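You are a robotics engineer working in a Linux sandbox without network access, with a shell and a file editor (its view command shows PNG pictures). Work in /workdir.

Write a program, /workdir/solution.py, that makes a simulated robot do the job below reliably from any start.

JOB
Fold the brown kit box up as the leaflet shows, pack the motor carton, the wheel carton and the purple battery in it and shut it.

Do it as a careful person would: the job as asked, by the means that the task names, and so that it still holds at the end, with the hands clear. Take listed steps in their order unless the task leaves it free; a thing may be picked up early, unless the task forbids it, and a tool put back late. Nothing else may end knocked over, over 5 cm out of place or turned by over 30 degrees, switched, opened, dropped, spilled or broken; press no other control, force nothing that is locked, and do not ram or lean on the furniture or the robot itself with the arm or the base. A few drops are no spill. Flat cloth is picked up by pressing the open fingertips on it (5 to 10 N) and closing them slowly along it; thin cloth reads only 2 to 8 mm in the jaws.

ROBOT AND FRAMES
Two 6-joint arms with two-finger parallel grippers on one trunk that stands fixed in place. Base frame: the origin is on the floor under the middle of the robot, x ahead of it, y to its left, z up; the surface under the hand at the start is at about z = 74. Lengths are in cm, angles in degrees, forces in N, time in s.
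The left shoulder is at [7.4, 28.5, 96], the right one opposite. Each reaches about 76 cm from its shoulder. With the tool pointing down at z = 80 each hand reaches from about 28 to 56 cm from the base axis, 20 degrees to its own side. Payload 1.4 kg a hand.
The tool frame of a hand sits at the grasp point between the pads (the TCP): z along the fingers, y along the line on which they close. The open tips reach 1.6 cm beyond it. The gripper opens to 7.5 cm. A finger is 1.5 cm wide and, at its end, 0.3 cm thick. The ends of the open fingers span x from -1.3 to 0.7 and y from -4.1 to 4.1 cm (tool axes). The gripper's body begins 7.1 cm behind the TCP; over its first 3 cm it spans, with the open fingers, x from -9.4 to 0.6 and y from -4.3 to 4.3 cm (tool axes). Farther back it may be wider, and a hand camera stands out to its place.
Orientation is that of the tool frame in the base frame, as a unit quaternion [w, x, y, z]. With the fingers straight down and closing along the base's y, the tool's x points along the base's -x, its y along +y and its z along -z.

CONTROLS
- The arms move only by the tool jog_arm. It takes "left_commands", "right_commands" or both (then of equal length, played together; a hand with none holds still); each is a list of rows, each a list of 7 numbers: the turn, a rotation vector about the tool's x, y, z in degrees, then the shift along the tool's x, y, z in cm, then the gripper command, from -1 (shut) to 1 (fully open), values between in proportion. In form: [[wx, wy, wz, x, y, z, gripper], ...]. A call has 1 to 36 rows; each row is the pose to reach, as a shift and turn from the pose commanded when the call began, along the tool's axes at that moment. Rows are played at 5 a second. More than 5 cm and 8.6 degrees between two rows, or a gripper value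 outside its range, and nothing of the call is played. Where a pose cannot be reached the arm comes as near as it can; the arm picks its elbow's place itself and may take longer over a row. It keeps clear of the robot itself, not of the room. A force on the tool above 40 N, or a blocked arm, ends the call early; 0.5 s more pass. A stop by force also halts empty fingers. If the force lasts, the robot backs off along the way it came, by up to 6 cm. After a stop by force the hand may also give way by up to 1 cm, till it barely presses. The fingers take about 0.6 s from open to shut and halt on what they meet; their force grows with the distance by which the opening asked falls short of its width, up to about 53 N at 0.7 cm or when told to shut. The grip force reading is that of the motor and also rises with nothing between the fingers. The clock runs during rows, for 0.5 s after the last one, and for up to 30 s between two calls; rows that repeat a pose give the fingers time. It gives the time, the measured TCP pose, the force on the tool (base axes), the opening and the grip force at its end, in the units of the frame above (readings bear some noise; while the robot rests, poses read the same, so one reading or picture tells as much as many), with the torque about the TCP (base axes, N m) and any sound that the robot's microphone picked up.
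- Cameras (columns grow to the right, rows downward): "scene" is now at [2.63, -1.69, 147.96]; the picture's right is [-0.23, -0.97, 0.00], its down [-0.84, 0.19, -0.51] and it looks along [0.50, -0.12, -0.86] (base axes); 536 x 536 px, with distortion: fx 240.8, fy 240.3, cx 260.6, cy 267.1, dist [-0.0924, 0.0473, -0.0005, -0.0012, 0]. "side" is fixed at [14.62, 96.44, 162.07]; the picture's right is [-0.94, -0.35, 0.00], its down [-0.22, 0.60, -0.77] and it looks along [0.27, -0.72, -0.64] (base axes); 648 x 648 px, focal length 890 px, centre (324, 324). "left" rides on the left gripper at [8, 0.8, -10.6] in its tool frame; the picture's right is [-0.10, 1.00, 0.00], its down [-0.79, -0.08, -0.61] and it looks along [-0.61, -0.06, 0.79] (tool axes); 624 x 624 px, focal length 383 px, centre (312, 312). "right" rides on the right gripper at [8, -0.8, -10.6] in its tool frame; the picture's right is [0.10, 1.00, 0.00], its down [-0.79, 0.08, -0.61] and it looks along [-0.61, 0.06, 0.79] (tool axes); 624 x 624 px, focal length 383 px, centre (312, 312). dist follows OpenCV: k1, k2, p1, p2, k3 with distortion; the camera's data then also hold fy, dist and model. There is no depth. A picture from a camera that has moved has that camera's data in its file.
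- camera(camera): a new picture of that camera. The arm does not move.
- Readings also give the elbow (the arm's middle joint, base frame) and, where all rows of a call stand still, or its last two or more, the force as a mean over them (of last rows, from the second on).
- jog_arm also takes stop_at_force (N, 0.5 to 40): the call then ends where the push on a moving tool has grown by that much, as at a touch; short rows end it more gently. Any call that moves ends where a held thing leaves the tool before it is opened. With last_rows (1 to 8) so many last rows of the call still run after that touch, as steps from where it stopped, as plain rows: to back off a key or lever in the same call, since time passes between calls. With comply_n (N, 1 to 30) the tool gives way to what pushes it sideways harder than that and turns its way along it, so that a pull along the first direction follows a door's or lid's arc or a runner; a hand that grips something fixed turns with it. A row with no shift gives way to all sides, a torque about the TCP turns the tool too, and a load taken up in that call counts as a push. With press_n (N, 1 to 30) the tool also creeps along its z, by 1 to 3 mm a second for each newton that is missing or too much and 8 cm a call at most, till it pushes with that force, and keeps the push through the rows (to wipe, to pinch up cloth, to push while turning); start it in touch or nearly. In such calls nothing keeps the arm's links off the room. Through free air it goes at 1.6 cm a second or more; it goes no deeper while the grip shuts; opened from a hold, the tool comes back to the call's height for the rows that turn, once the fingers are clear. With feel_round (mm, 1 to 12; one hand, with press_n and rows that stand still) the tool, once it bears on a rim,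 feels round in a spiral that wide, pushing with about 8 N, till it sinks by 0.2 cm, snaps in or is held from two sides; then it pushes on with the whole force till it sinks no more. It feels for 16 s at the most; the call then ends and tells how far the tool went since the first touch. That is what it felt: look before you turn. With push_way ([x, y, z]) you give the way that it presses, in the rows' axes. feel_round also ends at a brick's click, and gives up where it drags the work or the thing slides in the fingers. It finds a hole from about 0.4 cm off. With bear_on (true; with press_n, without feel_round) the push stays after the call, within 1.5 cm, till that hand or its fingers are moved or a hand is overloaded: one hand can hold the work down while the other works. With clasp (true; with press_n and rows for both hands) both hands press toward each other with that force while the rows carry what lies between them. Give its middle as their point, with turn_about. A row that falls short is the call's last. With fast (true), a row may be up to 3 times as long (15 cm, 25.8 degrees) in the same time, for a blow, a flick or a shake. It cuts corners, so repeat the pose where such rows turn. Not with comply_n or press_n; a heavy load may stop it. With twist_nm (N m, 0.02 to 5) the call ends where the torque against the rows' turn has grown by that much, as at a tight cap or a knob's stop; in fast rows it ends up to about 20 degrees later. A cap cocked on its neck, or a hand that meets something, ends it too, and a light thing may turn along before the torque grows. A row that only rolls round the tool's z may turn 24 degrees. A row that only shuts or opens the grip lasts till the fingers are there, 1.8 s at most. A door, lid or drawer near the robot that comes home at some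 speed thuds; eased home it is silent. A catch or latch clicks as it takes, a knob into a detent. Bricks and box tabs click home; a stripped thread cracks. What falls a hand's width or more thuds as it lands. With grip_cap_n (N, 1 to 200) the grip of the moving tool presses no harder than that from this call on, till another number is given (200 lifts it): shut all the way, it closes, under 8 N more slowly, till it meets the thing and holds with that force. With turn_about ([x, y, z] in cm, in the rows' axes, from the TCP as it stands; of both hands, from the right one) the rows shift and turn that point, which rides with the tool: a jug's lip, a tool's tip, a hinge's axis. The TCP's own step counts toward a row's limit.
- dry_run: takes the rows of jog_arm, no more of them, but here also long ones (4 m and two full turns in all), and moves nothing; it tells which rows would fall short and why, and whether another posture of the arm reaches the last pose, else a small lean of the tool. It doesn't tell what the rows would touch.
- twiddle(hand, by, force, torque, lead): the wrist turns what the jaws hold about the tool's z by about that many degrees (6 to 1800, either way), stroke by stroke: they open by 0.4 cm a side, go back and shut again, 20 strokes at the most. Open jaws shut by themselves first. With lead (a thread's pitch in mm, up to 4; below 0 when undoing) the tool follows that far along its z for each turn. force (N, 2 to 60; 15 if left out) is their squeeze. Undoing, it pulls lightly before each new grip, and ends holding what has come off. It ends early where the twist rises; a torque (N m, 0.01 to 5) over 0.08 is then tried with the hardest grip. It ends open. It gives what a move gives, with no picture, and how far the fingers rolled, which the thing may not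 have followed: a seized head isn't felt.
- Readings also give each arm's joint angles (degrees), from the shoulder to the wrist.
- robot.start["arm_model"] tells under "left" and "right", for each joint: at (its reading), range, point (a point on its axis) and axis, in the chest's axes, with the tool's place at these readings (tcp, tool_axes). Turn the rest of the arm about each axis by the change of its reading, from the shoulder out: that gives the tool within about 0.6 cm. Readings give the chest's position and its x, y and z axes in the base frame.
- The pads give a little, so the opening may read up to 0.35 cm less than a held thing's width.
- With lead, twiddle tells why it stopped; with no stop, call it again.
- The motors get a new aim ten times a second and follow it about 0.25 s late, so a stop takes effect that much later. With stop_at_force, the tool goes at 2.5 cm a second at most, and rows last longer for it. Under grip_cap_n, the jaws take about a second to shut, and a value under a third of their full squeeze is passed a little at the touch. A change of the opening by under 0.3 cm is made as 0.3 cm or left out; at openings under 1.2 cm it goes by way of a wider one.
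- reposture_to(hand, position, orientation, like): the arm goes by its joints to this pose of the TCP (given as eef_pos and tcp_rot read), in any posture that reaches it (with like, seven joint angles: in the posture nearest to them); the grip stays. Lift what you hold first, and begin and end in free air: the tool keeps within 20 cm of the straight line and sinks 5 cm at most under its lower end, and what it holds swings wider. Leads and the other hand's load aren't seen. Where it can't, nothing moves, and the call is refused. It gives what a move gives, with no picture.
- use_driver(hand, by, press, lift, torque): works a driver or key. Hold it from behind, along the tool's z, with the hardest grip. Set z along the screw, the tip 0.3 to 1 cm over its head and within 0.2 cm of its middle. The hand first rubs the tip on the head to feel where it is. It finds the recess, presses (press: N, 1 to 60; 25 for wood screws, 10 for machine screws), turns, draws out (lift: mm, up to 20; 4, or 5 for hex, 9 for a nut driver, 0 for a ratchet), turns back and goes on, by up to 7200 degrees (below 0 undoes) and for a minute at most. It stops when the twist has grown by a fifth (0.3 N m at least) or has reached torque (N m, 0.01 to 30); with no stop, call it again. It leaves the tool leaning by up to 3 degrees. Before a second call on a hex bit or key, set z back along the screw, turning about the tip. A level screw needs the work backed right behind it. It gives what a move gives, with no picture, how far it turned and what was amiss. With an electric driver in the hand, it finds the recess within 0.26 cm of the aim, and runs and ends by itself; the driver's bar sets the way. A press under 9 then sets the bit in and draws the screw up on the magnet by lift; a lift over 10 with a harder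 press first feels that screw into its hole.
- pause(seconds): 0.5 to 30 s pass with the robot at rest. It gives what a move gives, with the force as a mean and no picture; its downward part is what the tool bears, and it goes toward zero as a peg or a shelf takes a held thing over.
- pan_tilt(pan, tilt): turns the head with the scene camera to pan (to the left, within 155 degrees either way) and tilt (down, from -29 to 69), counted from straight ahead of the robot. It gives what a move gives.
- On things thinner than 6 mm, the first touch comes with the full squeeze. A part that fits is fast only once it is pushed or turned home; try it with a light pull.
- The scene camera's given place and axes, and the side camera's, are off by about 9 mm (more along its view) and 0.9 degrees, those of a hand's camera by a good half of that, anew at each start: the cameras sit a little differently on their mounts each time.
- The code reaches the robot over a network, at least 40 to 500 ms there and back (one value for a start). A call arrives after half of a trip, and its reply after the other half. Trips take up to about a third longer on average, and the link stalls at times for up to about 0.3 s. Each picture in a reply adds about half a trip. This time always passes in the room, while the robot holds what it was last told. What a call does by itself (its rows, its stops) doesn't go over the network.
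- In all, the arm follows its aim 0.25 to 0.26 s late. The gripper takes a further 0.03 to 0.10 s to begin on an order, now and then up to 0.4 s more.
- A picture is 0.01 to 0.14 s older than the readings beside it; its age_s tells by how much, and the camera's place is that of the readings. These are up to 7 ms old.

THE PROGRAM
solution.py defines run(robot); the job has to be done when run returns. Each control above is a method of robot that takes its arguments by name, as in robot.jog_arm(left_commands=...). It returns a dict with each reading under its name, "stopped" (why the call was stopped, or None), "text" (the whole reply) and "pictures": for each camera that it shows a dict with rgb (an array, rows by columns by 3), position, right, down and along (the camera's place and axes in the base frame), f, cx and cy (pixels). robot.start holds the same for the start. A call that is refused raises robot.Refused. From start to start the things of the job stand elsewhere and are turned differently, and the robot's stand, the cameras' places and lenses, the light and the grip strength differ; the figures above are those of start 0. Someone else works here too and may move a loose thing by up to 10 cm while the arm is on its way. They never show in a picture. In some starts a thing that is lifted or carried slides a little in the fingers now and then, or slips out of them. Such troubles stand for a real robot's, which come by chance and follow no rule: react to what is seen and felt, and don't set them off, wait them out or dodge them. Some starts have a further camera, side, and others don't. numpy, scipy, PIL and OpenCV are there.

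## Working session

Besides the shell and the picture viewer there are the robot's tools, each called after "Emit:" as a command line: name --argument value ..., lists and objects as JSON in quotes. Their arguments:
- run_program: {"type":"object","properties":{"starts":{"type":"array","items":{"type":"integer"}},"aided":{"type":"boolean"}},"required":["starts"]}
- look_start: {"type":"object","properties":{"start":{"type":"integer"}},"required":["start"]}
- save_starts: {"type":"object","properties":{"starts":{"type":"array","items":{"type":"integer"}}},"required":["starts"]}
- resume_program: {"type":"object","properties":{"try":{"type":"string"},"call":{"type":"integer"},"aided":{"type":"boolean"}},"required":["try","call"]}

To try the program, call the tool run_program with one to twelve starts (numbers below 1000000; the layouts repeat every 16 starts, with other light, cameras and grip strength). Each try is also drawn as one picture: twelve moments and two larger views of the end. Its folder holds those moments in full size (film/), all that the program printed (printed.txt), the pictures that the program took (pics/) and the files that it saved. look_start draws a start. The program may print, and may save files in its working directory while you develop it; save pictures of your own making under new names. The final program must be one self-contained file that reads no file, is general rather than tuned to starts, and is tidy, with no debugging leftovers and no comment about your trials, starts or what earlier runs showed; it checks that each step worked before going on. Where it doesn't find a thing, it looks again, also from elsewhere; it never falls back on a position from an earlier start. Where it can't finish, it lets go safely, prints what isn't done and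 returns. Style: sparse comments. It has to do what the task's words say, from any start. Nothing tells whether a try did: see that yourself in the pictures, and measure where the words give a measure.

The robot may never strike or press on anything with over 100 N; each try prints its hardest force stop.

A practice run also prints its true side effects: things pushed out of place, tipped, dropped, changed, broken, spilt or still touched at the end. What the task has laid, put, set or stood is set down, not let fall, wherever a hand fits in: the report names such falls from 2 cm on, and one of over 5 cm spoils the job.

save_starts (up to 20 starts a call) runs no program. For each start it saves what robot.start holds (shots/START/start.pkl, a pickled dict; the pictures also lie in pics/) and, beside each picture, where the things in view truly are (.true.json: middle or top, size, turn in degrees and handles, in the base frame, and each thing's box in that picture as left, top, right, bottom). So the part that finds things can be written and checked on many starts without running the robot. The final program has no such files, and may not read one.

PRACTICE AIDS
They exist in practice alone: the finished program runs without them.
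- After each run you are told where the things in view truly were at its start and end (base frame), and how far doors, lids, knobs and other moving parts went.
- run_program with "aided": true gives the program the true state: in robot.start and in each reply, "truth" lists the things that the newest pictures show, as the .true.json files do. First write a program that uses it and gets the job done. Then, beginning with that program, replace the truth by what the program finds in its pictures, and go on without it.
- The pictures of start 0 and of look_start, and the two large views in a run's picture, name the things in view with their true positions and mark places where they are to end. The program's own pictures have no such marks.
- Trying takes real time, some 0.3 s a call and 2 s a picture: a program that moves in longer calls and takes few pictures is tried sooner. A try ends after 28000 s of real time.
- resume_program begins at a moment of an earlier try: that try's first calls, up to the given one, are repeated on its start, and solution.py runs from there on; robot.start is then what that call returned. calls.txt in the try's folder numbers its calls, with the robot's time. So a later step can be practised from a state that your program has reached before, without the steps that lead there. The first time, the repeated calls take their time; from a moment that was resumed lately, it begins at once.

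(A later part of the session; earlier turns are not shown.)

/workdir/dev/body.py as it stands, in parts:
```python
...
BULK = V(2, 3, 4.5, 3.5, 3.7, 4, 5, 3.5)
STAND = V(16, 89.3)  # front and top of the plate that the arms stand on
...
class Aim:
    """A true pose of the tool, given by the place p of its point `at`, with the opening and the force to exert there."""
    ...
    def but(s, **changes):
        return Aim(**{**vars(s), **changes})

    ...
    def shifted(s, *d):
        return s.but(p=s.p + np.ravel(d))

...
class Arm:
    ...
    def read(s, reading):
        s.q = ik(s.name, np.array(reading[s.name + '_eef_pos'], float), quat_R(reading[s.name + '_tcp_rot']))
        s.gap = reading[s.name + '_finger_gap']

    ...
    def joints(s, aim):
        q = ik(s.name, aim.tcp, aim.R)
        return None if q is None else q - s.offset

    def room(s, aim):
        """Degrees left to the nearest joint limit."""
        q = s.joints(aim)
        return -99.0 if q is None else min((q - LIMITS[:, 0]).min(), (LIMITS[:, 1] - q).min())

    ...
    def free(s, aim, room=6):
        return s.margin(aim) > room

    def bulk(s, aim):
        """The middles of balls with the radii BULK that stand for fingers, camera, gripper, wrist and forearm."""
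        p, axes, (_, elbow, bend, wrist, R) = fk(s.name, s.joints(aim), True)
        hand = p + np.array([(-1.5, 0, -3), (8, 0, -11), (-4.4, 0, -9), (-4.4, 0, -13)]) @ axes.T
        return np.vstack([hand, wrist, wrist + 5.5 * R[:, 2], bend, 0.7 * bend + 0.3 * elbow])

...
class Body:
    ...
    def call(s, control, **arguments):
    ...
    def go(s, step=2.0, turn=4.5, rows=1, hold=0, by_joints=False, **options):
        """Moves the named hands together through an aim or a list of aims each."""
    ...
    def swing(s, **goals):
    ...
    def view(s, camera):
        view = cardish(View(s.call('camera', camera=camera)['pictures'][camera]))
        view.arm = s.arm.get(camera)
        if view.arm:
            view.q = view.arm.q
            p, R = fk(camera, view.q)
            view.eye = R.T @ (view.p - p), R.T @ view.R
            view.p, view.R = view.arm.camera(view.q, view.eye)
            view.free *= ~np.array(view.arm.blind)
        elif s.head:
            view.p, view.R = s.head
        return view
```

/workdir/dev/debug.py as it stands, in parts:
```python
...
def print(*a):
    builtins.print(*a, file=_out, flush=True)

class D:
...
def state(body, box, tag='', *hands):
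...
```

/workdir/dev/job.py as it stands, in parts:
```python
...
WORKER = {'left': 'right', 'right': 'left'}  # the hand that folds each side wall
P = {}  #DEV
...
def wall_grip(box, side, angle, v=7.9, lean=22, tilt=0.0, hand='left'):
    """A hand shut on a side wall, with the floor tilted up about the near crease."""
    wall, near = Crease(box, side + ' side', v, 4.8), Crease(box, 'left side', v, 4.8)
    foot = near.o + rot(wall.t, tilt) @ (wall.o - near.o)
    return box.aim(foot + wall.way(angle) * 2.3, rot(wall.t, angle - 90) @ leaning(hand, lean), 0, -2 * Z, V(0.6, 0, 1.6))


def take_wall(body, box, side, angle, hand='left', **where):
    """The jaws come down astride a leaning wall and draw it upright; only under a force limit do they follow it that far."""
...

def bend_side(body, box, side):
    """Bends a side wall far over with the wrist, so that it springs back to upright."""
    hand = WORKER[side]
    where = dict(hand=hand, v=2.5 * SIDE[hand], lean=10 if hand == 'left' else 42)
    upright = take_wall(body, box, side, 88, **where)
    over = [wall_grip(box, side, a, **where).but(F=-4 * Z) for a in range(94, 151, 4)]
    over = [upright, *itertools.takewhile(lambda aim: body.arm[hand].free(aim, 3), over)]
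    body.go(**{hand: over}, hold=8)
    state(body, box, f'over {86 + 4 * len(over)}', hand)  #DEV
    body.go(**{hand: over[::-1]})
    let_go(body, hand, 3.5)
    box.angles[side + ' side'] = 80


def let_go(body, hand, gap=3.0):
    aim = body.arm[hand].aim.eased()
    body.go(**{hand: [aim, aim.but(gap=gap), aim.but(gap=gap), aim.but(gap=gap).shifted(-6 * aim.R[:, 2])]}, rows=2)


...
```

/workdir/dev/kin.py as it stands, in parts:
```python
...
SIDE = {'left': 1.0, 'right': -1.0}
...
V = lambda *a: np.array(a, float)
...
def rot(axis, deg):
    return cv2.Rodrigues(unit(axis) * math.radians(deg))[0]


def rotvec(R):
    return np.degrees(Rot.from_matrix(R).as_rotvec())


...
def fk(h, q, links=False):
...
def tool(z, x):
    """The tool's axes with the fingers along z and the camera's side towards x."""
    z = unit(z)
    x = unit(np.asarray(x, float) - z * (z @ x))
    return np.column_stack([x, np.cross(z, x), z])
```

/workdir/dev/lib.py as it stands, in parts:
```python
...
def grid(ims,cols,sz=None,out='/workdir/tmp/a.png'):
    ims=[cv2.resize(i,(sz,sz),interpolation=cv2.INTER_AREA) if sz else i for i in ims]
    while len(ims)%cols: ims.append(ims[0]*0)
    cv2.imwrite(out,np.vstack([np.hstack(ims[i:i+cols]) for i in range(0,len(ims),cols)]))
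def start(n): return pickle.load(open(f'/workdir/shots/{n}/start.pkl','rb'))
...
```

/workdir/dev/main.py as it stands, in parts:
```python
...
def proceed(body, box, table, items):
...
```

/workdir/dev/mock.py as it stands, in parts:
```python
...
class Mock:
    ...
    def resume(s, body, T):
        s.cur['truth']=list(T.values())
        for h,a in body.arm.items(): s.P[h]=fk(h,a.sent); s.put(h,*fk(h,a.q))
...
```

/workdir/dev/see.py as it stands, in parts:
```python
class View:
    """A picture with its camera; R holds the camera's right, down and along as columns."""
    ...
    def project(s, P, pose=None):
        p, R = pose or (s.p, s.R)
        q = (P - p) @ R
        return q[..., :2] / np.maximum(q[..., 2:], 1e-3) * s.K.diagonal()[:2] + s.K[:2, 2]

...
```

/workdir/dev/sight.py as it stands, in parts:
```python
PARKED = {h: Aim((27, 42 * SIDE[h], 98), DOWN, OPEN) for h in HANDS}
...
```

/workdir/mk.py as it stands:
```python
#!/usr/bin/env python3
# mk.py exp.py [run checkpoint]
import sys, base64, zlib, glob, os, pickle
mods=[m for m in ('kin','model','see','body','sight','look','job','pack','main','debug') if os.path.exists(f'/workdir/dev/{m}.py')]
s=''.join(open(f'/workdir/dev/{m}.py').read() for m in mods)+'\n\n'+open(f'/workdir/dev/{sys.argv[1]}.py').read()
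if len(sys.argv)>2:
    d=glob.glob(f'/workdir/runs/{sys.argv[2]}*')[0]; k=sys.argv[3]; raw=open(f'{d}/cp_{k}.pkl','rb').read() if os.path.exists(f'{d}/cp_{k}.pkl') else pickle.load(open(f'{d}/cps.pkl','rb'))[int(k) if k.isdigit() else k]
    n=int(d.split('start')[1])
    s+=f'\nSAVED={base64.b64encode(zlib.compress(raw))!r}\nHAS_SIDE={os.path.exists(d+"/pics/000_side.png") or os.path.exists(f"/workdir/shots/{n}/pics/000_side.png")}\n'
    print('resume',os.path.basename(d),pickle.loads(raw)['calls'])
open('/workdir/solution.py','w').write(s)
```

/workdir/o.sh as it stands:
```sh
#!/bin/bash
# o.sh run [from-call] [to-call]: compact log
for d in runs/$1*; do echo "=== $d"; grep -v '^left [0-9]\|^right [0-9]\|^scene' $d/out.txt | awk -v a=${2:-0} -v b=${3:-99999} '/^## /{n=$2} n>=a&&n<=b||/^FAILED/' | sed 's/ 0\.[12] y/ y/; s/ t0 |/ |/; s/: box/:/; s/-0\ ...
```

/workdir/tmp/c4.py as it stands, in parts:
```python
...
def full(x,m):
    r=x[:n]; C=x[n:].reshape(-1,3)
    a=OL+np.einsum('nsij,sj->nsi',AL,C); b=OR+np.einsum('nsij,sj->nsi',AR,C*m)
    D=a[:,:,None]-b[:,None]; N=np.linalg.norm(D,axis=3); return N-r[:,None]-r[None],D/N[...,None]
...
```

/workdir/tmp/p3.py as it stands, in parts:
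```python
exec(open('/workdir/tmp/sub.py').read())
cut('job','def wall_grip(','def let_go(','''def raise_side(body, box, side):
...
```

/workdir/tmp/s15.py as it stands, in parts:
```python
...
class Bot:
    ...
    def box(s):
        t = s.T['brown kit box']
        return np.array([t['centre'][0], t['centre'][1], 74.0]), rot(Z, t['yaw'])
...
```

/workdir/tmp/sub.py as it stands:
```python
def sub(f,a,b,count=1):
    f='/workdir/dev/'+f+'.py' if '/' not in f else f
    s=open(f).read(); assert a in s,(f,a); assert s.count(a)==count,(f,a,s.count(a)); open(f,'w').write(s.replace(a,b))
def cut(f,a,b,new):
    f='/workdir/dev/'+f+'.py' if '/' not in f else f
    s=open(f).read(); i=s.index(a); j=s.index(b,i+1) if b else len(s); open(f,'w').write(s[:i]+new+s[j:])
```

View /workdir/start0/pics/000_side.png

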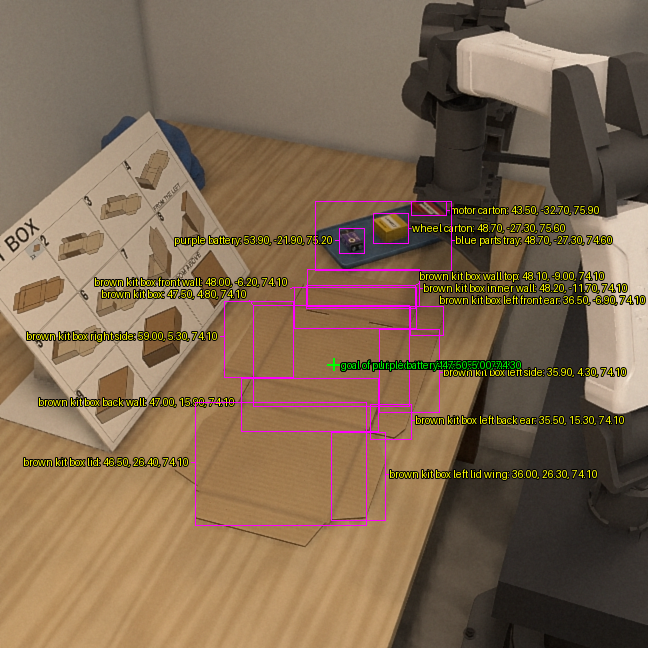

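```bash
cd /workdir && ls runs | tail -12; ./o.sh 110_start3 | grep -v 'seen\|landed\|again' | cut -c1-220
```

```text
106_start0
106_start11
106_start8
107_start0
107_start11
107_start3
108_start11
109_start11
110_start0
110_start11
110_start3
111_start11
=== runs/110_start3
edge 21.0 foot [200.  200.   59.5  59.   59.   59.   58.5  65.5 200. ] [array([ 0.9, -0.6,  1.1, -0.8, -1.3, -0.6]), array([-0.8,  0.5,  0.2,  3. ,  1.6, -2.4])]
gauge [-0.71 -0.82 -1.65]
## 30 start far side
[33 105s] ear: 0 0 y-1 | RBE 17 | l 13.0,10.3,3.5 e -0.2,0.1,-0.5 F 0,-1,-2 g 5.0/0
[35 114s] start: 0 0 y-1 | RS 20 RBE 35 | l 12.2,10.4,4.6 e -0.6,0,0.3 F 1,-0,-2 g 5.0/0
[45 125s] look: 0 0.1 y-1 | RS 20 RBE 35
## 45 raise side right
[48 139s] sweep: -0.2 0.2 y-1 | RS 83 RBE 35 | l 9.9,2.4,4.2 e 1.1,-0.1,0.6 F -1,-0,-0 g 2.4/1
[58 150s] look: -0.5 0.3 y-1 | RS 48 RBE 35
## 58 bend side right
[63 162s] pinched: -0.1 0.1 y0 | RS 88 RBE 35 | l 9.2,2.3,2.4 e 0,-0.2,-0.1 F 0,0,-2 g 0.2/52
[64 168s] over 150: -0.7 0.2 y0 | RS 148 RFE -25 RBE -26 | l 6.7,2.7,1.5 e -0.4,0.2,0.2 F 3,-0,-5 g 0.2/52
[74 182s] look: -0.2 0 y-1 | RS 81 RFE -10 RBE -4
## 74 start near side
[79 193s] pinched: 0 0.1 y-1 | RS 90 RFE -10 RBE -3 | l 9.4,7.6,2.7 e 0.2,-0.3,0.2 F 0,0,-3 g 0.2/52
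[82 203s] tilted: -5.5 -0.3 9.5 y-6 t66 | BW 15 LID 5 LS 58 RS 51 | l -2.5,7.2,20.2 e 1.3,-0.7,0.7 F -2,1,0 g 0.2/52 | r -11.2,-2.9,1.0 e -0.3,0.1,0.7 F 1,1,-19 g 0/39
[85 211s] down: -0.3 -0.1 0.3 y-1 t1 | LS 27 RS 90 | l 9.1,7.6,2.9 e -0.1,-0.3,0.4 F 1,-0,-3 g 0.2/52 | r -13.0,-6.0,5.3 e 0,-0.1,0 F -0,0,0 g 0/40
[94 221s] look: -0.3 -0.1 y-1 | LS 27 RS 81 RFE -10
## 94 raise side left
[97 234s] sweep: -0.1 0 y1 | LS 81 RS 81 RFE -10 | r -9.7,-2.7,3.0 e -0.8,-0.2,-0.7 F -0,-2,4 g 2.4/1
[107 246s] look: -0.1 0 y1 | LS 57 RS 81 RFE -10
## 107 bend side left
[112 257s] pinched: -0.2 0.3 0.4 y-0 t2 | LS 87 RS 81 RFE -10 | r -9.3,-2.6,2.3 e -0.1,-0.1,-0.1 F -0,-1,-1 g 0.2/52
[113 262s] over 150: 1.2 1.0 0.3 y2 t1 | LS 143 LFE -15 LBE -15 RS 81 RFE -10 | r -6.2,-1.9,1.2 e 1.0,0.6,-0.1 F 0,-1,-2 g 0.2/52
[123 277s] look: -0.1 -0.3 y-0 | LS 80 LBE -3 RS 81 RFE -10
## 123 fold front ear left
[128 287s] pinched: -0.3 0.1 y-0 | LS 82 LBE -3 RS 81 | l -9.8,5.6,2.3 e -0.3,0.1,-0.1 F 0,0,-2 g 0.2/52
[131 296s] ear: -0.1 0.5 y1 | LS 82 LFE 169 LBE -3 RS 81 RFE -10 | r -8.4,-4.5,2.0 e -0.7,-0.1,-0.3 F -1,0,-1 g 0/38
[142 311s] look: 0.7 0 y-0 | LS 80 LFE 90 LBE -3 RS 81 RFE -10
## 142 fold front ear right
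[147 323s] pinched: -0.2 0.1 y-0 | LS 80 LFE 90 LBE -3 RS 82 RFE -10 | l 9.4,5.4,2.4 e -0.1,-0.1,0 F -0,0,-2 g 0.2/52
[150 332s] ear: -0.1 0.3 y-0 | LS 80 LFE 90 RS 82 RFE 172 | r 8.5,-4.5,2.7 e 0.8,-0.1,0.5 F 1,1,-2 g 0/37
[161 347s] look: -0.5 0.4 y-0 | LS 80 LFE 90 LBE -3 RS 81 RFE 92
## 161 start front
[166 358s] pinched: 0.2 0.1 y-0 | LS 80 LFE 90 LBE -3 RS 90 RFE 92 | l 9.5,5.4,2.6 e 0.4,-0.1,0.1 F 0,-0,-3 g 0.2/52
[169 367s] tilted: 0.2 -1.7 5.4 y-0 t38 | FW 37 LS 80 LFE 89 RS 90 RFE 91 | l 9.4,1.0,10.7 e 0.2,0,0.1 F -1,-0,1 g 0.2/52 | r 1.8,-11.9,0.2 e -0.2,0.1,-0.1 F 0,0,-15 g 0/36
[172 375s] down: -0.2 0.1 y1 | FW 16 LS 80 LFE 89 LBE -3 RS 89 RFE 91 | l 9.0,5.5,2.5 e -0.1,0,0.1 F 0,-1,-4 g 0.2/52 | r 2.1,-16.9,8.6 e 0.3,0.1,0.3 F 0,0,-1 g 0/36
[181 385s] look: -0.2 0.1 y1 | FW 16 LS 80 LFE 89 LBE -3 RS 81 RFE 91
## 181 roll front
[186 407s] low: -0.2 0 y0 | FW 93 WT 66 IW 17 LS 83 LFE 117 LBE -3 RS 83 RFE 118 | r 0.6,-6.4,5.5 e 0.6,1.0,5.0 F 1,2,-23 g 2.8/0
[187 409s] shut: -0.2 0 y0 | FW 92 WT 74 IW 11 LS 85 LFE 118 LBE -3 RS 85 RFE 118 | r 1.0,-6.5,5.5 e 1.0,1.8,5.0 F 1,1,-16 g 0/40
[188 411s] seat: -0.2 0 y0 | FW 92 WT 75 IW 11 LS 86 LFE 118 LBE -3 RS 86 RFE 118 | r 1.0,-6.4,5.5 e 1.0,1.9,5.0 F 1,1,-27 g 0/40
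[198 427s] look: -0.2 0 y0 | FW 38 WT 47 IW 4 LS 80 LFE 83 LBE -3 RS 81 RFE 84
## 198 roll front
[202 445s] low: -0.2 0.3 y-0 | FW 91 WT 83 IW 15 LS 92 LFE 116 LBE -3 RS 91 RFE 113 | r 0.2,-6.5,4.6 e 0.2,0.9,4.1 F 1,2,-23 g 3.2/20
[203 448s] shut: -0.2 0.3 y-0 | FW 91 WT 81 IW 19 LS 92 LFE 114 LBE -3 RS 92 RFE 112 | r 0.3,-6.8,4.7 e 0.3,1.5,4.2 F 1,0,-17 g 2.7/52
[204 450s] seat: -0.2 0.3 y-0 | FW 91 WT 82 IW 18 LS 92 LFE 114 LBE -3 RS 92 RFE 111 | r 0.3,-6.7,4.8 e 0.3,1.6,4.3 F 1,1,-28 g 2.7/6
[214 466s] look: -0.1 0.3 y-0 | FW 51 WT 48 IW 7 LS 80 LBE -3 RS 81
## 214 roll front
[218 484s] low: -0.2 0.5 y0 | FW 91 WT 81 IW 18 LS 92 LFE 115 LBE -3 RS 91 RFE 111 | r 0,-6.4,4.5 e 0,1.0,4.0 F 1,2,-22 g 3.2/20
[219 486s] shut: -0.2 0.5 y0 | FW 91 WT 77 IW 25 LS 92 LFE 114 LBE -3 RS 91 RFE 111 | r 0.2,-6.7,4.7 e 0.2,1.6,4.2 F 1,1,-18 g 2.8/52
[220 488s] seat: -0.2 0.5 y0 | FW 91 WT 78 IW 24 LS 92 LFE 112 LBE -3 RS 91 RFE 109 | r 0.1,-6.6,4.7 e 0.1,1.7,4.2 F 1,1,-28 g 2.8/7
[230 504s] look: -0.2 0.5 y0 | FW 51 WT 48 IW 11 LS 80 LBE -3 RS 81
## 230 roll front
[234 522s] low: -0.2 0.4 y0 | FW 91 WT 76 IW 26 LS 92 LFE 115 LBE -3 RS 91 RFE 111 | r 0,-6.4,4.5 e 0,1.0,4.0 F 1,2,-22 g 3.2/20
[235 524s] shut: -0.2 0.4 y0 | FW 91 WT 29 IW 134 LS 92 LFE 90 LBE -3 RS 92 RFE 90 | r 0.2,-7.8,4.5 e 0.2,0.5,4.0 F 1,1,-15 g 0.9/52
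[236 527s] seat: -0.2 0.3 y0 | FW 90 WT 77 IW 103 LS 89 LFE 90 LBE -3 RS 89 RFE 90 | r 0.6,-8.0,0.7 e 0.6,0.3,0.2 F -1,-0,-14 g 1.0/6
[246 543s] look: -0.2 0.3 y0 | WT 76 IW 103 LBE -3
## 246 take box
[249 553s] taken: -0.2 0.3 y-0 | WT 76 IW 104 LBE -3 | r 1.0,-8.2,1.0 e 0,0.1,-0.2 F -0,-0,-3 g 0.9/53
## 249 fold back ear left
[252 562s] ear: -0.1 0.3 y-0 | WT 76 IW 104 LBE 170 | l -8.1,4.8,1.8 e -0.7,0.4,-0.2 F -1,-1,0 g 0/40
[258 571s] look: -0.1 0.3 y-0 | WT 76 IW 104 LBE 91
## 258 fold back ear right
[261 581s] ear: -0.2 0 y-0 | WT 76 IW 104 LBE 91 RBE 172 | l 8.1,4.5,2.6 e 0.7,0.1,0.5 F 1,-1,-1 g 0/40
[267 590s] look: -0.2 0 y-0 | WT 76 IW 104 LBE 91 RBE 93
## 267 raise back
[271 607s] pinched: -0.4 0 -0.1 y0 t33 | WT 75 IW 105 | l 0,30.9,-1.0 e 0,-0.1,0 F -0,1,-0 g 0.2/52 | r 0.7,-8.3,0.9 e -0.3,0,-0.3 F 0,-0,-3 g 0.9/52
[272 612s] up: -0.2 -0.1 y0 | WT 76 IW 104 BW 90 LID 18 FLAP -10 | l 0.5,3.4,21.8 e 0.5,0,0.5 F -1,-1,3 g 0.2/52 | r 0.8,-8.4,1.0 e -0.2,-0.1,-0.2 F 0,0,-4 g 0.9/52
[279 627s] look: -0.2 0.1 y-1 | WT 76 IW 105 LBE 91 RBE 93
wing pose (np.float64(14.448999282181532), 40, 6, 52, 15)
## 279 slide 40.0 6.0 52.0 15.0
[285 638s] look: -0.3 0.5 -0.1 y0 t14 | WT 75 IW 105 BW 33 LBE 91 RBE 93
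wing pose (np.float64(11.650965001560635), 40, 6, 52, 19.6)
## 285 fold wing left
   !! 286 left hand out of reach: row 10 (row 10: the arm would meet the robot's body; short by 0.3 cm and 1.0 degrees)
fold wing left: a move fell short
   !! 287 left hand out of reach: row 3 (row 3: the arm would meet the robot's body; short by 1.8 cm and 0 degrees)
FAILED reposture_to was refused: it found no way there; nothing moved ['exp:1821', 'proceed:1642', 'recover:544']
[287 644s] at failure: -0.1 1.2 -0.1 y-0 t15 | WT 75 IW 105 BW 33 LID 7 RBE 93 | l -13.2,25.7,13.0 e -0.1,-0.2,-0.5 F -1,22,14 g 6.5/0 | r 0.8,-7.3,0.5 e 0,0,0 F 0,-0,-0 g 0.9/53
```

```bash
cd /workdir && cat > tmp/p1.py <<'E'
exec(open('/workdir/tmp/sub.py').read())
cut('job','def bend_side','def let_go','''def set_crease(body, seconds=30):
    """A crease that is held shut for a while springs back less."""
    body.call('pause', seconds=seconds)


def bend_side(body, box, side):
    """Bends a side wall far over with the wrist, so that it springs back to upright."""
    hand = WORKER[side]
    where = dict(hand=hand, v=2.5 * SIDE[hand], lean=10 if hand == 'left' else 42)
    upright = take_wall(body, box, side, 88, **where)
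    over = [wall_grip(box, side, a, **where).but(F=-4 * Z) for a in range(94, P.get('top', 159), 4)]
    over = [upright, *itertools.takewhile(lambda aim: body.arm[hand].free(aim, 3), over)]
    body.go(**{hand: over}, hold=2)
    state(body, box, f'over {86 + 4 * len(over)}', hand)  #DEV
    set_crease(body)
    state(body, box, 'held', hand)  #DEV
    body.go(**{hand: over[::-1]})
    let_go(body, hand, 3.5)
    box.angles[side + ' side'] = 87


''')
E
python3 tmp/p1.py; cat > dev/e57.py <<'E'
P.update(aided=1,stop=['take box'])
def exp(body, box):
    proceed(body, box, D.table, D.items)
E
./mk.py e57 110_start11 69 && python3 dev/mock.py 11; grep over tmp/out.txt | cut -c1-60
```

```text
resume 110_start11 69Traceback (most recent call last):
  File "/workdir/dev/mock.py", line 56, in <module>
    m=Mock(int(sys.argv[1])); runpy.run_path(os.environ.get('SOL','/workdir/solution.py'))['run'](m); pickle.dump(m.trace,open('trace.pkl','wb'))
                              ~~~~~~~~~~~~~~~~~~~~~~~~~~~~~~~~~~~~~~~~~~~~~~~~~~~~~~~~~~~~~~~~~~~^^^
  File "/workdir/solution.py", line 1770, in run
    exp(body, box)
    ~~~^^^^^^^^^^^
  File "/workdir/solution.py", line 1828, in exp
    proceed(body, box, D.table, D.items)
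    ~~~~~~~^^^^^^^^^^^^^^^^^^^^^^^^^^^^^
  File "/workdir/solution.py", line 1646, in proceed
    action(body, box, *arguments)
    ~~~~~~^^^^^^^^^^^^^^^^^^^^^^^
  File "/workdir/solution.py", line 1176, in bend_side
    upright = take_wall(body, box, side, 88, **where)
  File "/workdir/solution.py", line 1156, in take_wall
    body.swing(**{hand: around.shifted(7 * Z)})
    ~~~~~~~~~~^^^^^^^^^^^^^^^^^^^^^^^^^^^^^^^^^
  File "/workdir/solution.py", line 599, in swing
    s.go(step=3.0, turn=5.5, hold=2, by_joints=True, **goals)
    ~~~~^^^^^^^^^^^^^^^^^^^^^^^^^^^^^^^^^^^^^^^^^^^^^^^^^^^^^
  File "/workdir/solution.py", line 564, in go
    return s.play({h: p + p[-1:] * hold for h, p in paths.items()}, **options)
           ~~~~~~^^^^^^^^^^^^^^^^^^^^^^^^^^^^^^^^^^^^^^^^^^^^^^^^^^^^^^^^^^^^^
  File "/workdir/solution.py", line 584, in play
    reply = s.call('jog_arm', **commands, **options)
  File "/workdir/solution.py", line 1685, in _logged
    _note(r)
    ~~~~~^^^
  File "/workdir/solution.py", line 1673, in _note
    D.T[t['name'].replace('brown kit box ', '')] = t
        ~^^^^^^^^
KeyError: 'name'
```

```bash
cd /workdir && sed -i "s/s.cur\['truth'\]=list(T.values())\$/s.cur['truth']=[t for t in T.values() if 'name' in t]/" dev/mock.py && python3 dev/mock.py 11; grep over tmp/out.txt | cut -c1-60
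```

```text
mock ok 238
[75 13s] over 158: box -0.2 0.1 0.2 y0 t0 | RS 48 RBE 37 | l
[110 94s] over 146: box -0.2 0.1 0.2 y0 t0 | RS 48 RBE 37 | 
```

Emit:
resume_program --try "110_start11" --call 69 --aided true

```text
start 11: the program ran to its end; ended at 544 s after 201 calls; force stops 0; side effects: none; picture: runs/112_start11/film.png
truly, at the start (base frame, cm): brown kit box middle [38.7, 5.2, 74.1], turned 9.0 degrees; motor carton middle [48.6, -21.8, 75.9], turned -85.0 degrees; brown kit box inside top [38.7, 5.4, 74.3], turned 9.0 degrees; wheel carton middle [41.2, -22.2, 75.6], turned -85.0 degrees; purple battery middle [33.7, -22.6, 75.2], turned -90.0 degrees; blue parts tray middle [41.2, -22.2, 74.6], turned -87.0 degrees; brown kit box inner wall middle [41.3, -11.1, 74.1], turned to 0.0 degrees (shut 90.0, open 0.0); brown kit box left side middle [27.3, 3.4, 74.1], turned to 0.0 degrees (shut 90.0, open 0.0); brown kit box left front ear middle [29.0, -7.7, 74.1], turned to -0.0 degrees (shut 90.0, open 0.0); brown kit box wall top middle [40.9, -8.4, 74.1], turned to -0.0 degrees (shut 90.0, open 0.0); brown kit box front wall middle [40.4, -5.7, 74.1], turned to -0.0 degrees (shut 90.0, open 0.0); brown kit box left back ear middle [25.6, 14.3, 74.1], turned to 0.0 degrees (shut 90.0, open 0.0); brown kit box back wall middle [37.0, 16.2, 74.1], turned to -0.0 degrees (shut 90.0, open 0.0); brown kit box right front ear middle [51.9, -4.1, 74.1], turned to -0.0 degrees (shut 90.0, open 0.0); brown kit box left lid wing middle [24.9, 25.3, 74.1], turned to 0.0 degrees (shut 90.0, open 0.0); brown kit box right side middle [50.1, 7.0, 74.1], turned to 0.0 degrees (shut 90.0, open 0.0)
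truly, at the end (base frame, cm): brown kit box middle [40.4, 12.2, 74.1], turned 3.0 degrees; motor carton middle [48.6, -21.8, 75.9], turned -85.0 degrees; brown kit box inside top [40.4, 12.3, 74.3], turned 3.0 degrees; wheel carton middle [41.2, -22.2, 75.6], turned -85.0 degrees; purple battery middle [33.7, -22.6, 75.2], turned -90.0 degrees; brown kit box inner wall middle [40.9, 2.5, 80.1], turned to 44.3 degrees (shut 90.0, open 0.0); brown kit box wall top middle [41.0, 0.6, 78.3], turned to 45.4 degrees (shut 90.0, open 0.0); brown kit box left front ear middle [34.5, 3.6, 76.7], turned to 90.5 degrees (shut 90.0, open 0.0); brown kit box left back ear middle [30.2, 22.7, 76.5], turned to -8.8 degrees (shut 90.0, open 0.0); brown kit box front wall middle [40.9, 2.0, 76.0], turned to 51.7 degrees (shut 90.0, open 0.0); brown kit box left lid wing middle [28.8, 33.6, 74.2], turned to 1.2 degrees (shut 90.0, open 0.0); brown kit box lid middle [39.4, 33.8, 74.2], turned to -0.1 degrees (shut 90.0, open 0.0); brown kit box left side middle [31.1, 11.7, 76.6], turned to 86.8 degrees (shut 90.0, open 0.0); brown kit box back wall middle [39.9, 23.2, 74.2], turned to 0.0 degrees (shut 90.0, open 0.0); brown kit box right front ear middle [47.7, 4.2, 77.2], turned to 90.6 degrees (shut 90.0, open 0.0); brown kit box lid flap middle [38.9, 43.9, 74.2], turned to 0.7 degrees (shut 90.0, open 0.0)
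truly, parts that move: brown kit box inner wall turns from 90 (shut) to 0 (open) degrees: 0 at the start, 0 to 75.2 on the way, 44.3 at the end; brown kit box left side turns from 90 (shut) to 0 (open) degrees: 0 at the start, 0 to 145 on the way, 86.8 at the end; brown kit box left front ear turns from 90 (shut) to 0 (open) degrees: -0 at the start, -20.4 to 170.1 on the way, 90.5 at the end; brown kit box wall top turns from 90 (shut) to 0 (open) degrees: -0 at the start, -0 to 90.7 on the way, 45.4 at the end; brown kit box front wall turns from 90 (shut) to 0 (open) degrees: -0 at the start, -0.1 to 90.9 on the way, 51.7 at the end; brown kit box left back ear turns from 90 (shut) to 0 (open) degrees: 0 at the start, -20.8 to 0.2 on the way, -8.8 at the end; brown kit box back wall turns from 90 (shut) to 0 (open) degrees: -0 at the start, -3.3 to 3.7 on the way, 0 at the end; brown kit box right front ear turns from 90 (shut) to 0 (open) degrees: -0 at the start, -16.5 to 171.3 on the way, 90.6 at the end
```

```bash
cd /workdir && ./o.sh 112 | grep -v 'seen\|landed\|again' | cut -c1-220
```

```text
=== runs/112_start11
## 69 bend side right
[74 157s] pinched: 0 0 y0 | RS 87 RBE 37 | l 9.3,2.4,2.3 e 0.1,-0.1,-0.1 F -0,-0,-1 g 0.2/53
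   !! 75 left hand out of reach: row 19 (row 19: the arm would meet the other arm; short by 0.8 cm and 4.0 degrees)
bend side right: a move fell short
   !! 76 right hand out of reach: row 3 (row 3: the arm would meet the other arm; short by 1.5 cm and 0 degrees)
[86 172s] look: -1.9 4.5 y2 | RS 76 RFE -5
## 86 drag [38.5 12.   0. ]
[88 183s] dragged: -0.2 0.5 y1 | RS 75 RFE -5 | l -3.5,23.7,0.4 e 0.1,0.2,0.1 F 0,-1,-10 g 0/36 | r -3.9,-6.3,0.6 e 0,0.2,0.3 F -0,-0,-7 g 0/39
[97 193s] look: -0.2 0.5 y1 | RS 75 RFE -5
## 97 start near side
[102 202s] pinched: 0.1 -0.1 y-0 | RS 90 RFE -5 | l 9.4,7.8,2.4 e 0.2,-0.1,0 F -0,-0,-3 g 0.2/53
[105 211s] tilted: -5.4 -0.3 9.8 y-4 t65 | BW 4 LID 11 LS 52 RS 52 RBE 4 | l -2.2,7.3,20.2 e 1.6,-0.6,0.7 F -3,1,2 g 0.2/52 | r -11.4,-3.0,1.4 e -0.5,0,1.1 F 2,1,-20 g 0/41
[108 218s] down: -0.3 -0.4 0.4 y-0 t2 | LS 24 RS 90 | l 9.0,7.5,2.8 e -0.1,-0.4,0.3 F 0,0,-2 g 0.2/52 | r -12.8,-6.1,5.3 e 0.1,-0.1,0 F -1,-0,2 g 0/41
[117 227s] look: -0.3 -0.4 y-0 | LS 24 RS 76 RFE -5
## 117 raise side left
[120 239s] sweep: -0.1 -0.1 y1 | LS 80 RS 76 RFE -5 | r -9.5,-2.7,2.9 e -0.6,-0.2,-0.7 F 0,-1,2 g 2.4/0
[130 248s] look: -0.1 -0.1 y1 | LS 55 RS 76 RFE -5
## 130 bend side left
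[135 257s] pinched: -0.3 0.4 0.5 y0 t2 | LS 87 RS 75 RFE -5 | r -9.2,-2.6,2.3 e 0,-0.1,-0.2 F -0,-1,0 g 0.2/53
[136 262s] over 150: 0.7 0.5 y1 t1 | LS 143 LFE -10 LBE -10 RS 75 RFE -5 | r -4.8,-0.8,3.1 e 2.3,1.7,1.8 F -3,-6,-0 g 0.2/54
[137 292s] held: 1.3 1.0 0.4 y-1 t1 | LS 145 LFE -20 LBE -21 RS 75 RFE -5 | r -5.9,-1.2,1.0 e 1.3,1.3,-0.3 F -4,-6,-2 g 0.2/53
[147 305s] look: 0 0 y-1 | LS 87 LFE -9 LBE -9 RS 75 RFE -5
## 147 fold front ear left
[152 314s] pinched: -0.1 0.2 y0 | LS 82 LFE -9 LBE -9 RS 75 | l -9.6,5.5,2.2 e -0.1,0,-0.2 F -0,0,-2 g 0.2/53
[155 322s] ear: 0.3 0.5 y1 | LS 82 LFE 170 LBE -9 RS 75 RFE -5 | r -8.0,-4.4,2.1 e -0.3,0,-0.1 F -1,1,-2 g 0/41
[166 335s] look: 0.8 0.1 y0 | LS 87 LFE 90 LBE -9 RS 75 RFE -5
## 166 fold front ear right
[171 344s] pinched: 0.1 0.1 y0 | LS 87 LFE 90 LBE -9 RS 82 RFE -5 | l 9.7,5.4,2.5 e 0.3,-0.1,0.1 F -0,0,-3 g 0.2/53
[174 353s] ear: 0 0.1 y-1 | LS 87 LFE 90 RS 82 RFE 171 | r 8.7,-4.2,2.8 e 1.1,0.2,0.6 F 0,0,-1 g 0/39
[185 366s] look: -0.7 0.2 y0 | LS 87 LFE 90 LBE -9 RS 76 RFE 91
## 185 start front
[190 375s] pinched: 0.5 -0.1 y-0 | LS 86 LFE 90 LBE -9 RS 91 RFE 91 | l 9.8,5.4,2.6 e 0.6,-0.1,0.2 F -0,-0,-4 g 0.2/53
[193 383s] tilted: 0.5 -2.0 5.5 y-0 t38 | FW 38 BW -3 LS 86 LFE 90 RS 92 RFE 90 | l 9.7,1.0,10.9 e 0.5,0,0.3 F -1,-0,1 g 0.2/53 | r 1.7,-12.0,0.3 e -0.3,0,0 F 0,1,-16 g 0/39
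[196 390s] down: -0.2 -0.3 y1 | FW 16 LS 87 LFE 90 LBE -9 RS 89 RFE 90 | l 9.1,5.5,2.6 e 0,0,0.2 F 0,-0,-4 g 0.2/53 | r 2.1,-16.9,8.4 e 0.3,0.1,0.1 F 0,0,-1 g 0/39
[205 400s] look: -0.2 -0.3 y1 | FW 16 LS 86 LFE 90 LBE -9 RS 76 RFE 90
## 205 roll front
[210 420s] low: -0.2 0.1 y0 | FW 91 WT 73 IW 35 LS 89 LFE 101 LBE -9 RS 92 RFE 109 | r 0.5,-6.8,4.4 e 0.5,0.6,3.9 F -0,2,-20 g 3.1/19
[211 422s] shut: -0.2 0.1 y0 | FW 90 WT 89 IW 73 LS 89 LFE 90 LBE -9 RS 89 RFE 91 | r 0.6,-7.8,3.6 e 0.6,0.5,3.1 F 0,1,-10 g 1.4/47
[212 424s] seat: -0.2 0.1 y0 | FW 89 WT 91 IW 71 LS 89 LFE 90 LBE -9 RS 89 RFE 90 | r 0.6,-7.6,2.7 e 0.6,0.7,2.2 F -0,0,-17 g 1.8/10
[222 438s] look: -0.2 0 y0 | FW 52 WT 50 IW 40 LS 87 LBE -9 RS 76
## 222 roll front
[226 455s] low: -0.3 0 y0 | FW 90 WT 37 IW 68 LS 87 LFE 90 LBE -9 RS 93 RFE 135 | r -0.2,-7.0,5.0 e -0.2,0.4,4.5 F 0,2,-21 g 3.0/16
[227 457s] shut: -0.2 0.1 y0 | FW 89 WT 70 IW 31 LS 87 LFE 92 LBE -9 RS 91 RFE 126 | r 0.1,-7.9,5.5 e 0.1,0.4,5.0 F 1,2,-16 g 0/41
[228 459s] seat: -0.2 0.1 y0 | FW 89 WT 78 IW 21 LS 88 LFE 92 LBE -9 RS 92 RFE 127 | r 0.1,-7.8,5.5 e 0.1,0.5,5.0 F 1,2,-25 g 0/41
[238 474s] look: -0.2 0.1 y0 | FW 52 WT 50 IW 41 LS 87 LBE -9 RS 76
## 238 roll front
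[242 490s] low: -0.2 0.1 y0 | FW 88 WT 40 IW 66 LS 87 LFE 89 LBE -9 RS 93 RFE 136 | r -0.4,-7.0,4.9 e -0.4,0.4,4.4 F 0,2,-19 g 3.3/21
[243 492s] shut: -0.2 0.1 y0 | FW 89 WT 68 IW 31 LS 87 LFE 92 LBE -9 RS 91 RFE 126 | r 0,-7.9,5.5 e 0,0.4,5.0 F 1,2,-15 g 0/41
[244 494s] seat: -0.2 0.1 y0 | FW 89 WT 78 IW 20 LS 88 LFE 93 LBE -9 RS 91 RFE 127 | r -0.1,-7.7,5.5 e -0.1,0.6,5.0 F 1,2,-25 g 0/41
[254 509s] look: -0.2 0 y0 | FW 52 WT 50 IW 41 LS 87 LBE -9 RS 76
## 254 roll front
[258 525s] low: -0.2 -0.1 y0 | FW 87 WT 32 IW 75 LS 87 LFE 90 LBE -9 RS 93 RFE 134 | r -0.2,-7.2,5.0 e -0.2,0.2,4.5 F 1,2,-17 g 3.1/14
[259 527s] shut: -0.2 0 y0 | FW 90 WT 66 IW 34 LS 87 LFE 92 LBE -9 RS 91 RFE 128 | r 0.1,-7.9,5.6 e 0.1,0.4,5.1 F 2,2,-19 g 0/40
[260 529s] seat: -0.2 0 y0 | FW 90 WT 78 IW 20 LS 88 LFE 93 LBE -9 RS 92 RFE 129 | r 0,-7.8,5.5 e 0,0.5,5.0 F 1,2,-24 g 0/41
[270 544s] look: -0.2 0 y0 | FW 52 WT 45 IW 44 LS 87 LBE -9 RS 76
FAILED could not roll front ['exp:1828', 'proceed:1641']
[270 544s] at failure: -0.3 0 y0 | FW 52 WT 45 IW 44 LS 87 LFE 90 LBE -9 RS 76 RFE 91 | l -6.1,19.4,20.1 e 0.1,0.1,0.1 F -0,-0,1 g 7.4/0 | r -7.7,-14.5,20.1 e 0,0.2,0.1 F 0,-0,-1 g 7.5/0
```

```bash
cd /workdir && cat > dev/e58.py <<'E'
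def exp(body, box):
    # probe the robot's own body with dry runs
    import random
    rnd = np.random.default_rng(1)
    arm = body.arm['left']
    body.swing(right=PARKED['right'].shifted(0, -8, 0))
    out = []
    p0, R0 = fk('left', arm.sent)
    n = 0
    while n < 160:
        p = V(rnd.uniform(8, 34), rnd.uniform(-8, 20), rnd.uniform(84, 112))
        R = tool(V(rnd.uniform(-0.3, 1.5), rnd.uniform(-1.2, 0.6), -1), rot(Z, rnd.uniform(0, 360)) @ X)
        aim = Aim(p, R, 5, at=np.zeros(3))
        if arm.room(aim) < 5: continue
        b = arm.bulk(aim)
        plate = (np.linalg.norm(np.maximum(b[:, ::2] - STAND, 0), axis=1) - BULK).min()
        mast = (np.hypot(b[:, 0], b[:, 1]) - BULK).min()
        if not (plate > 2 and -1 < mast < 9 or mast > 10 and -3 < plate < 3): continue
        n += 1
        p, R = fk('left', arm.joints(aim))
        r = body.robot.dry_run(left_commands=[[*rotvec(R0.T @ R).tolist(), *(R0.T @ (p - p0)).tolist(), 0.3]])
        print(round(plate, 1), round(mast, 1), r['text'][:200].replace('\n', ' / '))
        out.append((arm.joints(aim), r['text']))
    pickle.dump(out, open('dry.pkl', 'wb'))
E
./mk.py e58 110_start11 69
```

```text
resume 110_start11 69
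```

Emit:
resume_program --try "110_start11" --call 69

```text
start 11: the program ran to its end; ended at 154 s after 1 calls; force stops 0; side effects: none; picture: runs/113_start11/film.png
truly, at the start (base frame, cm): brown kit box middle [38.7, 5.2, 74.1], turned 9.0 degrees; motor carton middle [48.6, -21.8, 75.9], turned -85.0 degrees; brown kit box inside top [38.7, 5.4, 74.3], turned 9.0 degrees; wheel carton middle [41.2, -22.2, 75.6], turned -85.0 degrees; purple battery middle [33.7, -22.6, 75.2], turned -90.0 degrees; blue parts tray middle [41.2, -22.2, 74.6], turned -87.0 degrees; brown kit box inner wall middle [41.3, -11.1, 74.1], turned to 0.0 degrees (shut 90.0, open 0.0); brown kit box left side middle [27.3, 3.4, 74.1], turned to 0.0 degrees (shut 90.0, open 0.0); brown kit box left front ear middle [29.0, -7.7, 74.1], turned to -0.0 degrees (shut 90.0, open 0.0); brown kit box wall top middle [40.9, -8.4, 74.1], turned to -0.0 degrees (shut 90.0, open 0.0); brown kit box front wall middle [40.4, -5.7, 74.1], turned to -0.0 degrees (shut 90.0, open 0.0); brown kit box left back ear middle [25.6, 14.3, 74.1], turned to 0.0 degrees (shut 90.0, open 0.0); brown kit box back wall middle [37.0, 16.2, 74.1], turned to -0.0 degrees (shut 90.0, open 0.0); brown kit box right front ear middle [51.9, -4.1, 74.1], turned to -0.0 degrees (shut 90.0, open 0.0); brown kit box left lid wing middle [24.9, 25.3, 74.1], turned to 0.0 degrees (shut 90.0, open 0.0); brown kit box right side middle [50.1, 7.0, 74.1], turned to 0.0 degrees (shut 90.0, open 0.0)
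truly, at the end (base frame, cm): brown kit box middle [39.8, 11.7, 74.2], turned 2.0 degrees; motor carton middle [48.6, -21.8, 75.9], turned -85.0 degrees; brown kit box inside top [39.8, 11.8, 74.3], turned 2.0 degrees; wheel carton middle [41.2, -22.2, 75.6], turned -85.0 degrees; purple battery middle [33.7, -22.6, 75.2], turned -90.0 degrees; brown kit box left lid wing middle [28.7, 33.3, 74.2], turned to 0.2 degrees (shut 90.0, open 0.0); brown kit box lid middle [39.2, 33.3, 74.1], turned to 0.0 degrees (shut 90.0, open 0.0); brown kit box left back ear middle [28.0, 22.4, 74.2], turned to 0.2 degrees (shut 90.0, open 0.0); brown kit box back wall middle [39.5, 22.7, 74.2], turned to -0.0 degrees (shut 90.0, open 0.0); brown kit box lid flap middle [38.9, 43.4, 74.2], turned to 0.2 degrees (shut 90.0, open 0.0); brown kit box right back ear middle [49.1, 22.4, 77.0], turned to 36.8 degrees (shut 90.0, open 0.0); brown kit box right lid wing middle [49.8, 33.9, 74.2], turned to 0.2 degrees (shut 90.0, open 0.0); brown kit box left side middle [28.2, 11.3, 74.2], turned to 0.2 degrees (shut 90.0, open 0.0); brown kit box right side middle [50.6, 11.9, 75.9], turned to 47.9 degrees (shut 90.0, open 0.0); blue parts tray middle [41.2, -22.2, 74.6], turned -87.0 degrees; brown kit box left front ear middle [28.6, 0.1, 74.2], turned to 0.1 degrees (shut 90.0, open 0.0)
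truly, parts that move: brown kit box inner wall turns from 90 (shut) to 0 (open) degrees: 0 at the start, 0 to 0 on the way, -0 at the end; brown kit box left side turns from 90 (shut) to 0 (open) degrees: 0 at the start, 0 to 0.2 on the way, 0.2 at the end; brown kit box left front ear turns from 90 (shut) to 0 (open) degrees: -0 at the start, -0 to 0.1 on the way, 0.1 at the end; brown kit box wall top turns from 90 (shut) to 0 (open) degrees: -0 at the start, -0 to -0 on the way, 0 at the end; brown kit box front wall turns from 90 (shut) to 0 (open) degrees: -0 at the start, -0 to 0.1 on the way, 0.1 at the end; brown kit box left back ear turns from 90 (shut) to 0 (open) degrees: 0 at the start, 0 to 0.2 on the way, 0.2 at the end; brown kit box back wall turns from 90 (shut) to 0 (open) degrees: -0 at the start, -0 to -0 on the way, -0 at the end; brown kit box right front ear turns from 90 (shut) to 0 (open) degrees: -0 at the start, -0 to -0 on the way, -0 at the end
```

```bash
cd /workdir && head -3 runs/113*/out.txt | cut -c1-260; cat > tmp/d1.py <<'E'
import sys; sys.path.insert(0,'/workdir/dev')
from lib import *
out=pickle.load(open(glob.glob('/workdir/runs/113*')[0]+'/dry.pkl','rb'))
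rows=[]
for q,t in out:
    p, axes, (_, elbow, bend_, wrist, R) = fk('left', q, True)
    hand = p + np.array([(-1.5, 0, -3), (8, 0, -11), (-4.4, 0, -9), (-4.4, 0, -13)]) @ axes.T
    b=np.vstack([hand, wrist, wrist + 5.5 * R[:, 2], bend_, 0.7 * bend_ + 0.3 * elbow])
    plate=(np.linalg.norm(np.maximum(b[:, ::2] - STAND, 0), axis=1) - BULK); mast=(np.hypot(b[:, 0], b[:, 1]) - BULK)
    why='body' if "robot's body" in t else 'other' if 'other arm' in t else 'self' if 'itself' in t else 'ok' if 'short' not in t.split('\n')[0] or 'none' in t or 'All' in t else '?'
    rows.append((plate.min(),mast.min(),plate.argmin(),mast.argmin(),why,b[mast.argmin()],t))
print('mast')
for r in sorted([r for r in rows if r[0]>2],key=lambda r:r[1]): print(f'{r[1]:.1f}/{r[3]}/{r[4]}',r[5].round(0) if r[4]!='ok' else '',end=' | ')
print('\nplate')
for r in sorted([r for r in rows if r[1]>10],key=lambda r:r[0]): print(f'{r[0]:.1f}/{r[2]}/{r[4]}',end=' ')
E
python3 tmp/d1.py
```

```text
   !! 70 the right forearm leant on something, up to 31 N
   !! 70 stopped in row 18 (right hand): the arm was blocked (forearm on something outside); the commanded pose is now the measured one
FAILED stopped in row 18 (right hand): the arm was blocked (forearm on something outside); the commanded pose is now the measured one ['exp:1831', 'swing:599', 'go:564']Traceback (most recent call last):
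  File "/workdir/tmp/d1.py", line 3, in <module>
    out=pickle.load(open(glob.glob('/workdir/runs/113*')[0]+'/dry.pkl','rb'))
                    ~~~~^^^^^^^^^^^^^^^^^^^^^^^^^^^^^^^^^^^^^^^^^^^^^^^^^^^^
FileNotFoundError: [Errno 2] No such file or directory: '/workdir/runs/113_start11/dry.pkl'
```

```bash
cd /workdir && ls runs/113_start11 runs/113_start11/film; python3 - <<'E'
import sys; sys.path.insert(0,'/workdir/dev')
from lib import *
import glob
f=sorted(glob.glob('/workdir/runs/113_start11/film/*'))
ims=[cv2.imread(x) for x in f[-2:]]+[cv2.imread('/workdir/shots/11/pics/000_scene.png')]
grid(ims,3,520)
E
```

```text
runs/113_start11:
calls.txt
cps.pkl
film
film.png
log.pkl
out.txt
pics
printed.txt
solution.py

runs/113_start11/film:
00_149s.png
01_149s.png
02_149s.png
03_149s.png
04_149s.png
05_149s.png
06_149s.png
07_149s.png
08_149s.png
09_154s.png
10_154s.png
11_154s.png
```

View /workdir/runs/113_start11/film.png

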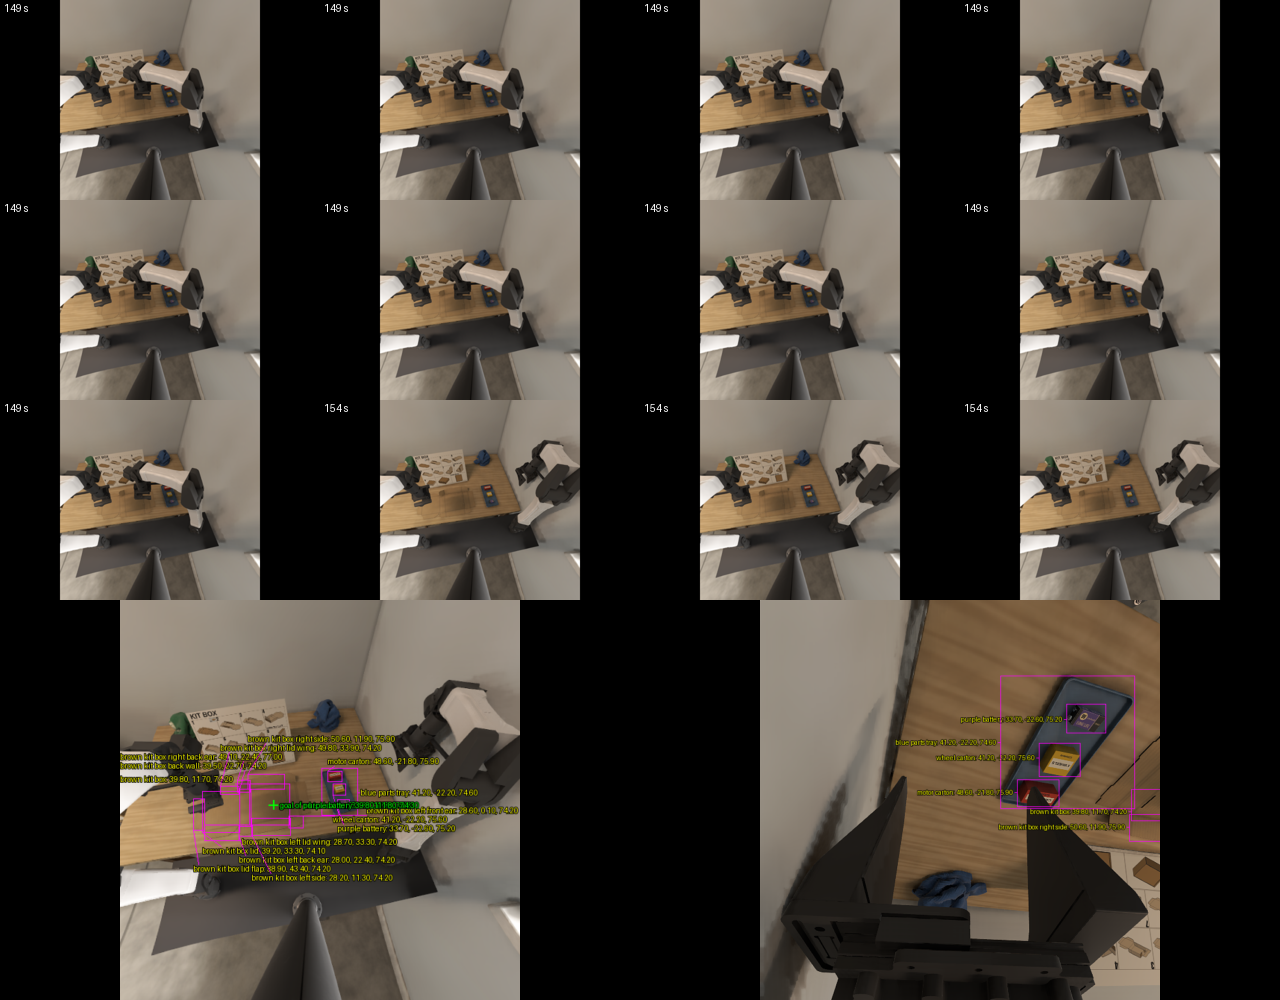

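```bash
cd /workdir && python3 - <<'E'
import sys; sys.path.insert(0,'/workdir/dev')
from lib import *
ims=[]
for n in range(16):
    v=View(start(n)['pictures']['scene'])
    ys=np.arange(75,-75,-0.5); xs=np.arange(110,10,-0.5)
    P=np.stack([*np.meshgrid(xs,ys,indexing='ij'),np.full((len(xs),len(ys)),74.)],-1)
    im=cv2.remap(v.rgb[...,::-1],v.project(P).astype(np.float32),None,cv2.INTER_LINEAR)
    for y in (-60,-50,-40,40,50,60): im[::4,int((75-y)*2)]=(0,255,0) if abs(y)==50 else (255,255,0)
    cv2.putText(im,str(n),(5,20),0,0.7,(0,0,255),2); ims.append(im)
grid(ims,4)
E
```

```text
(no output)
```

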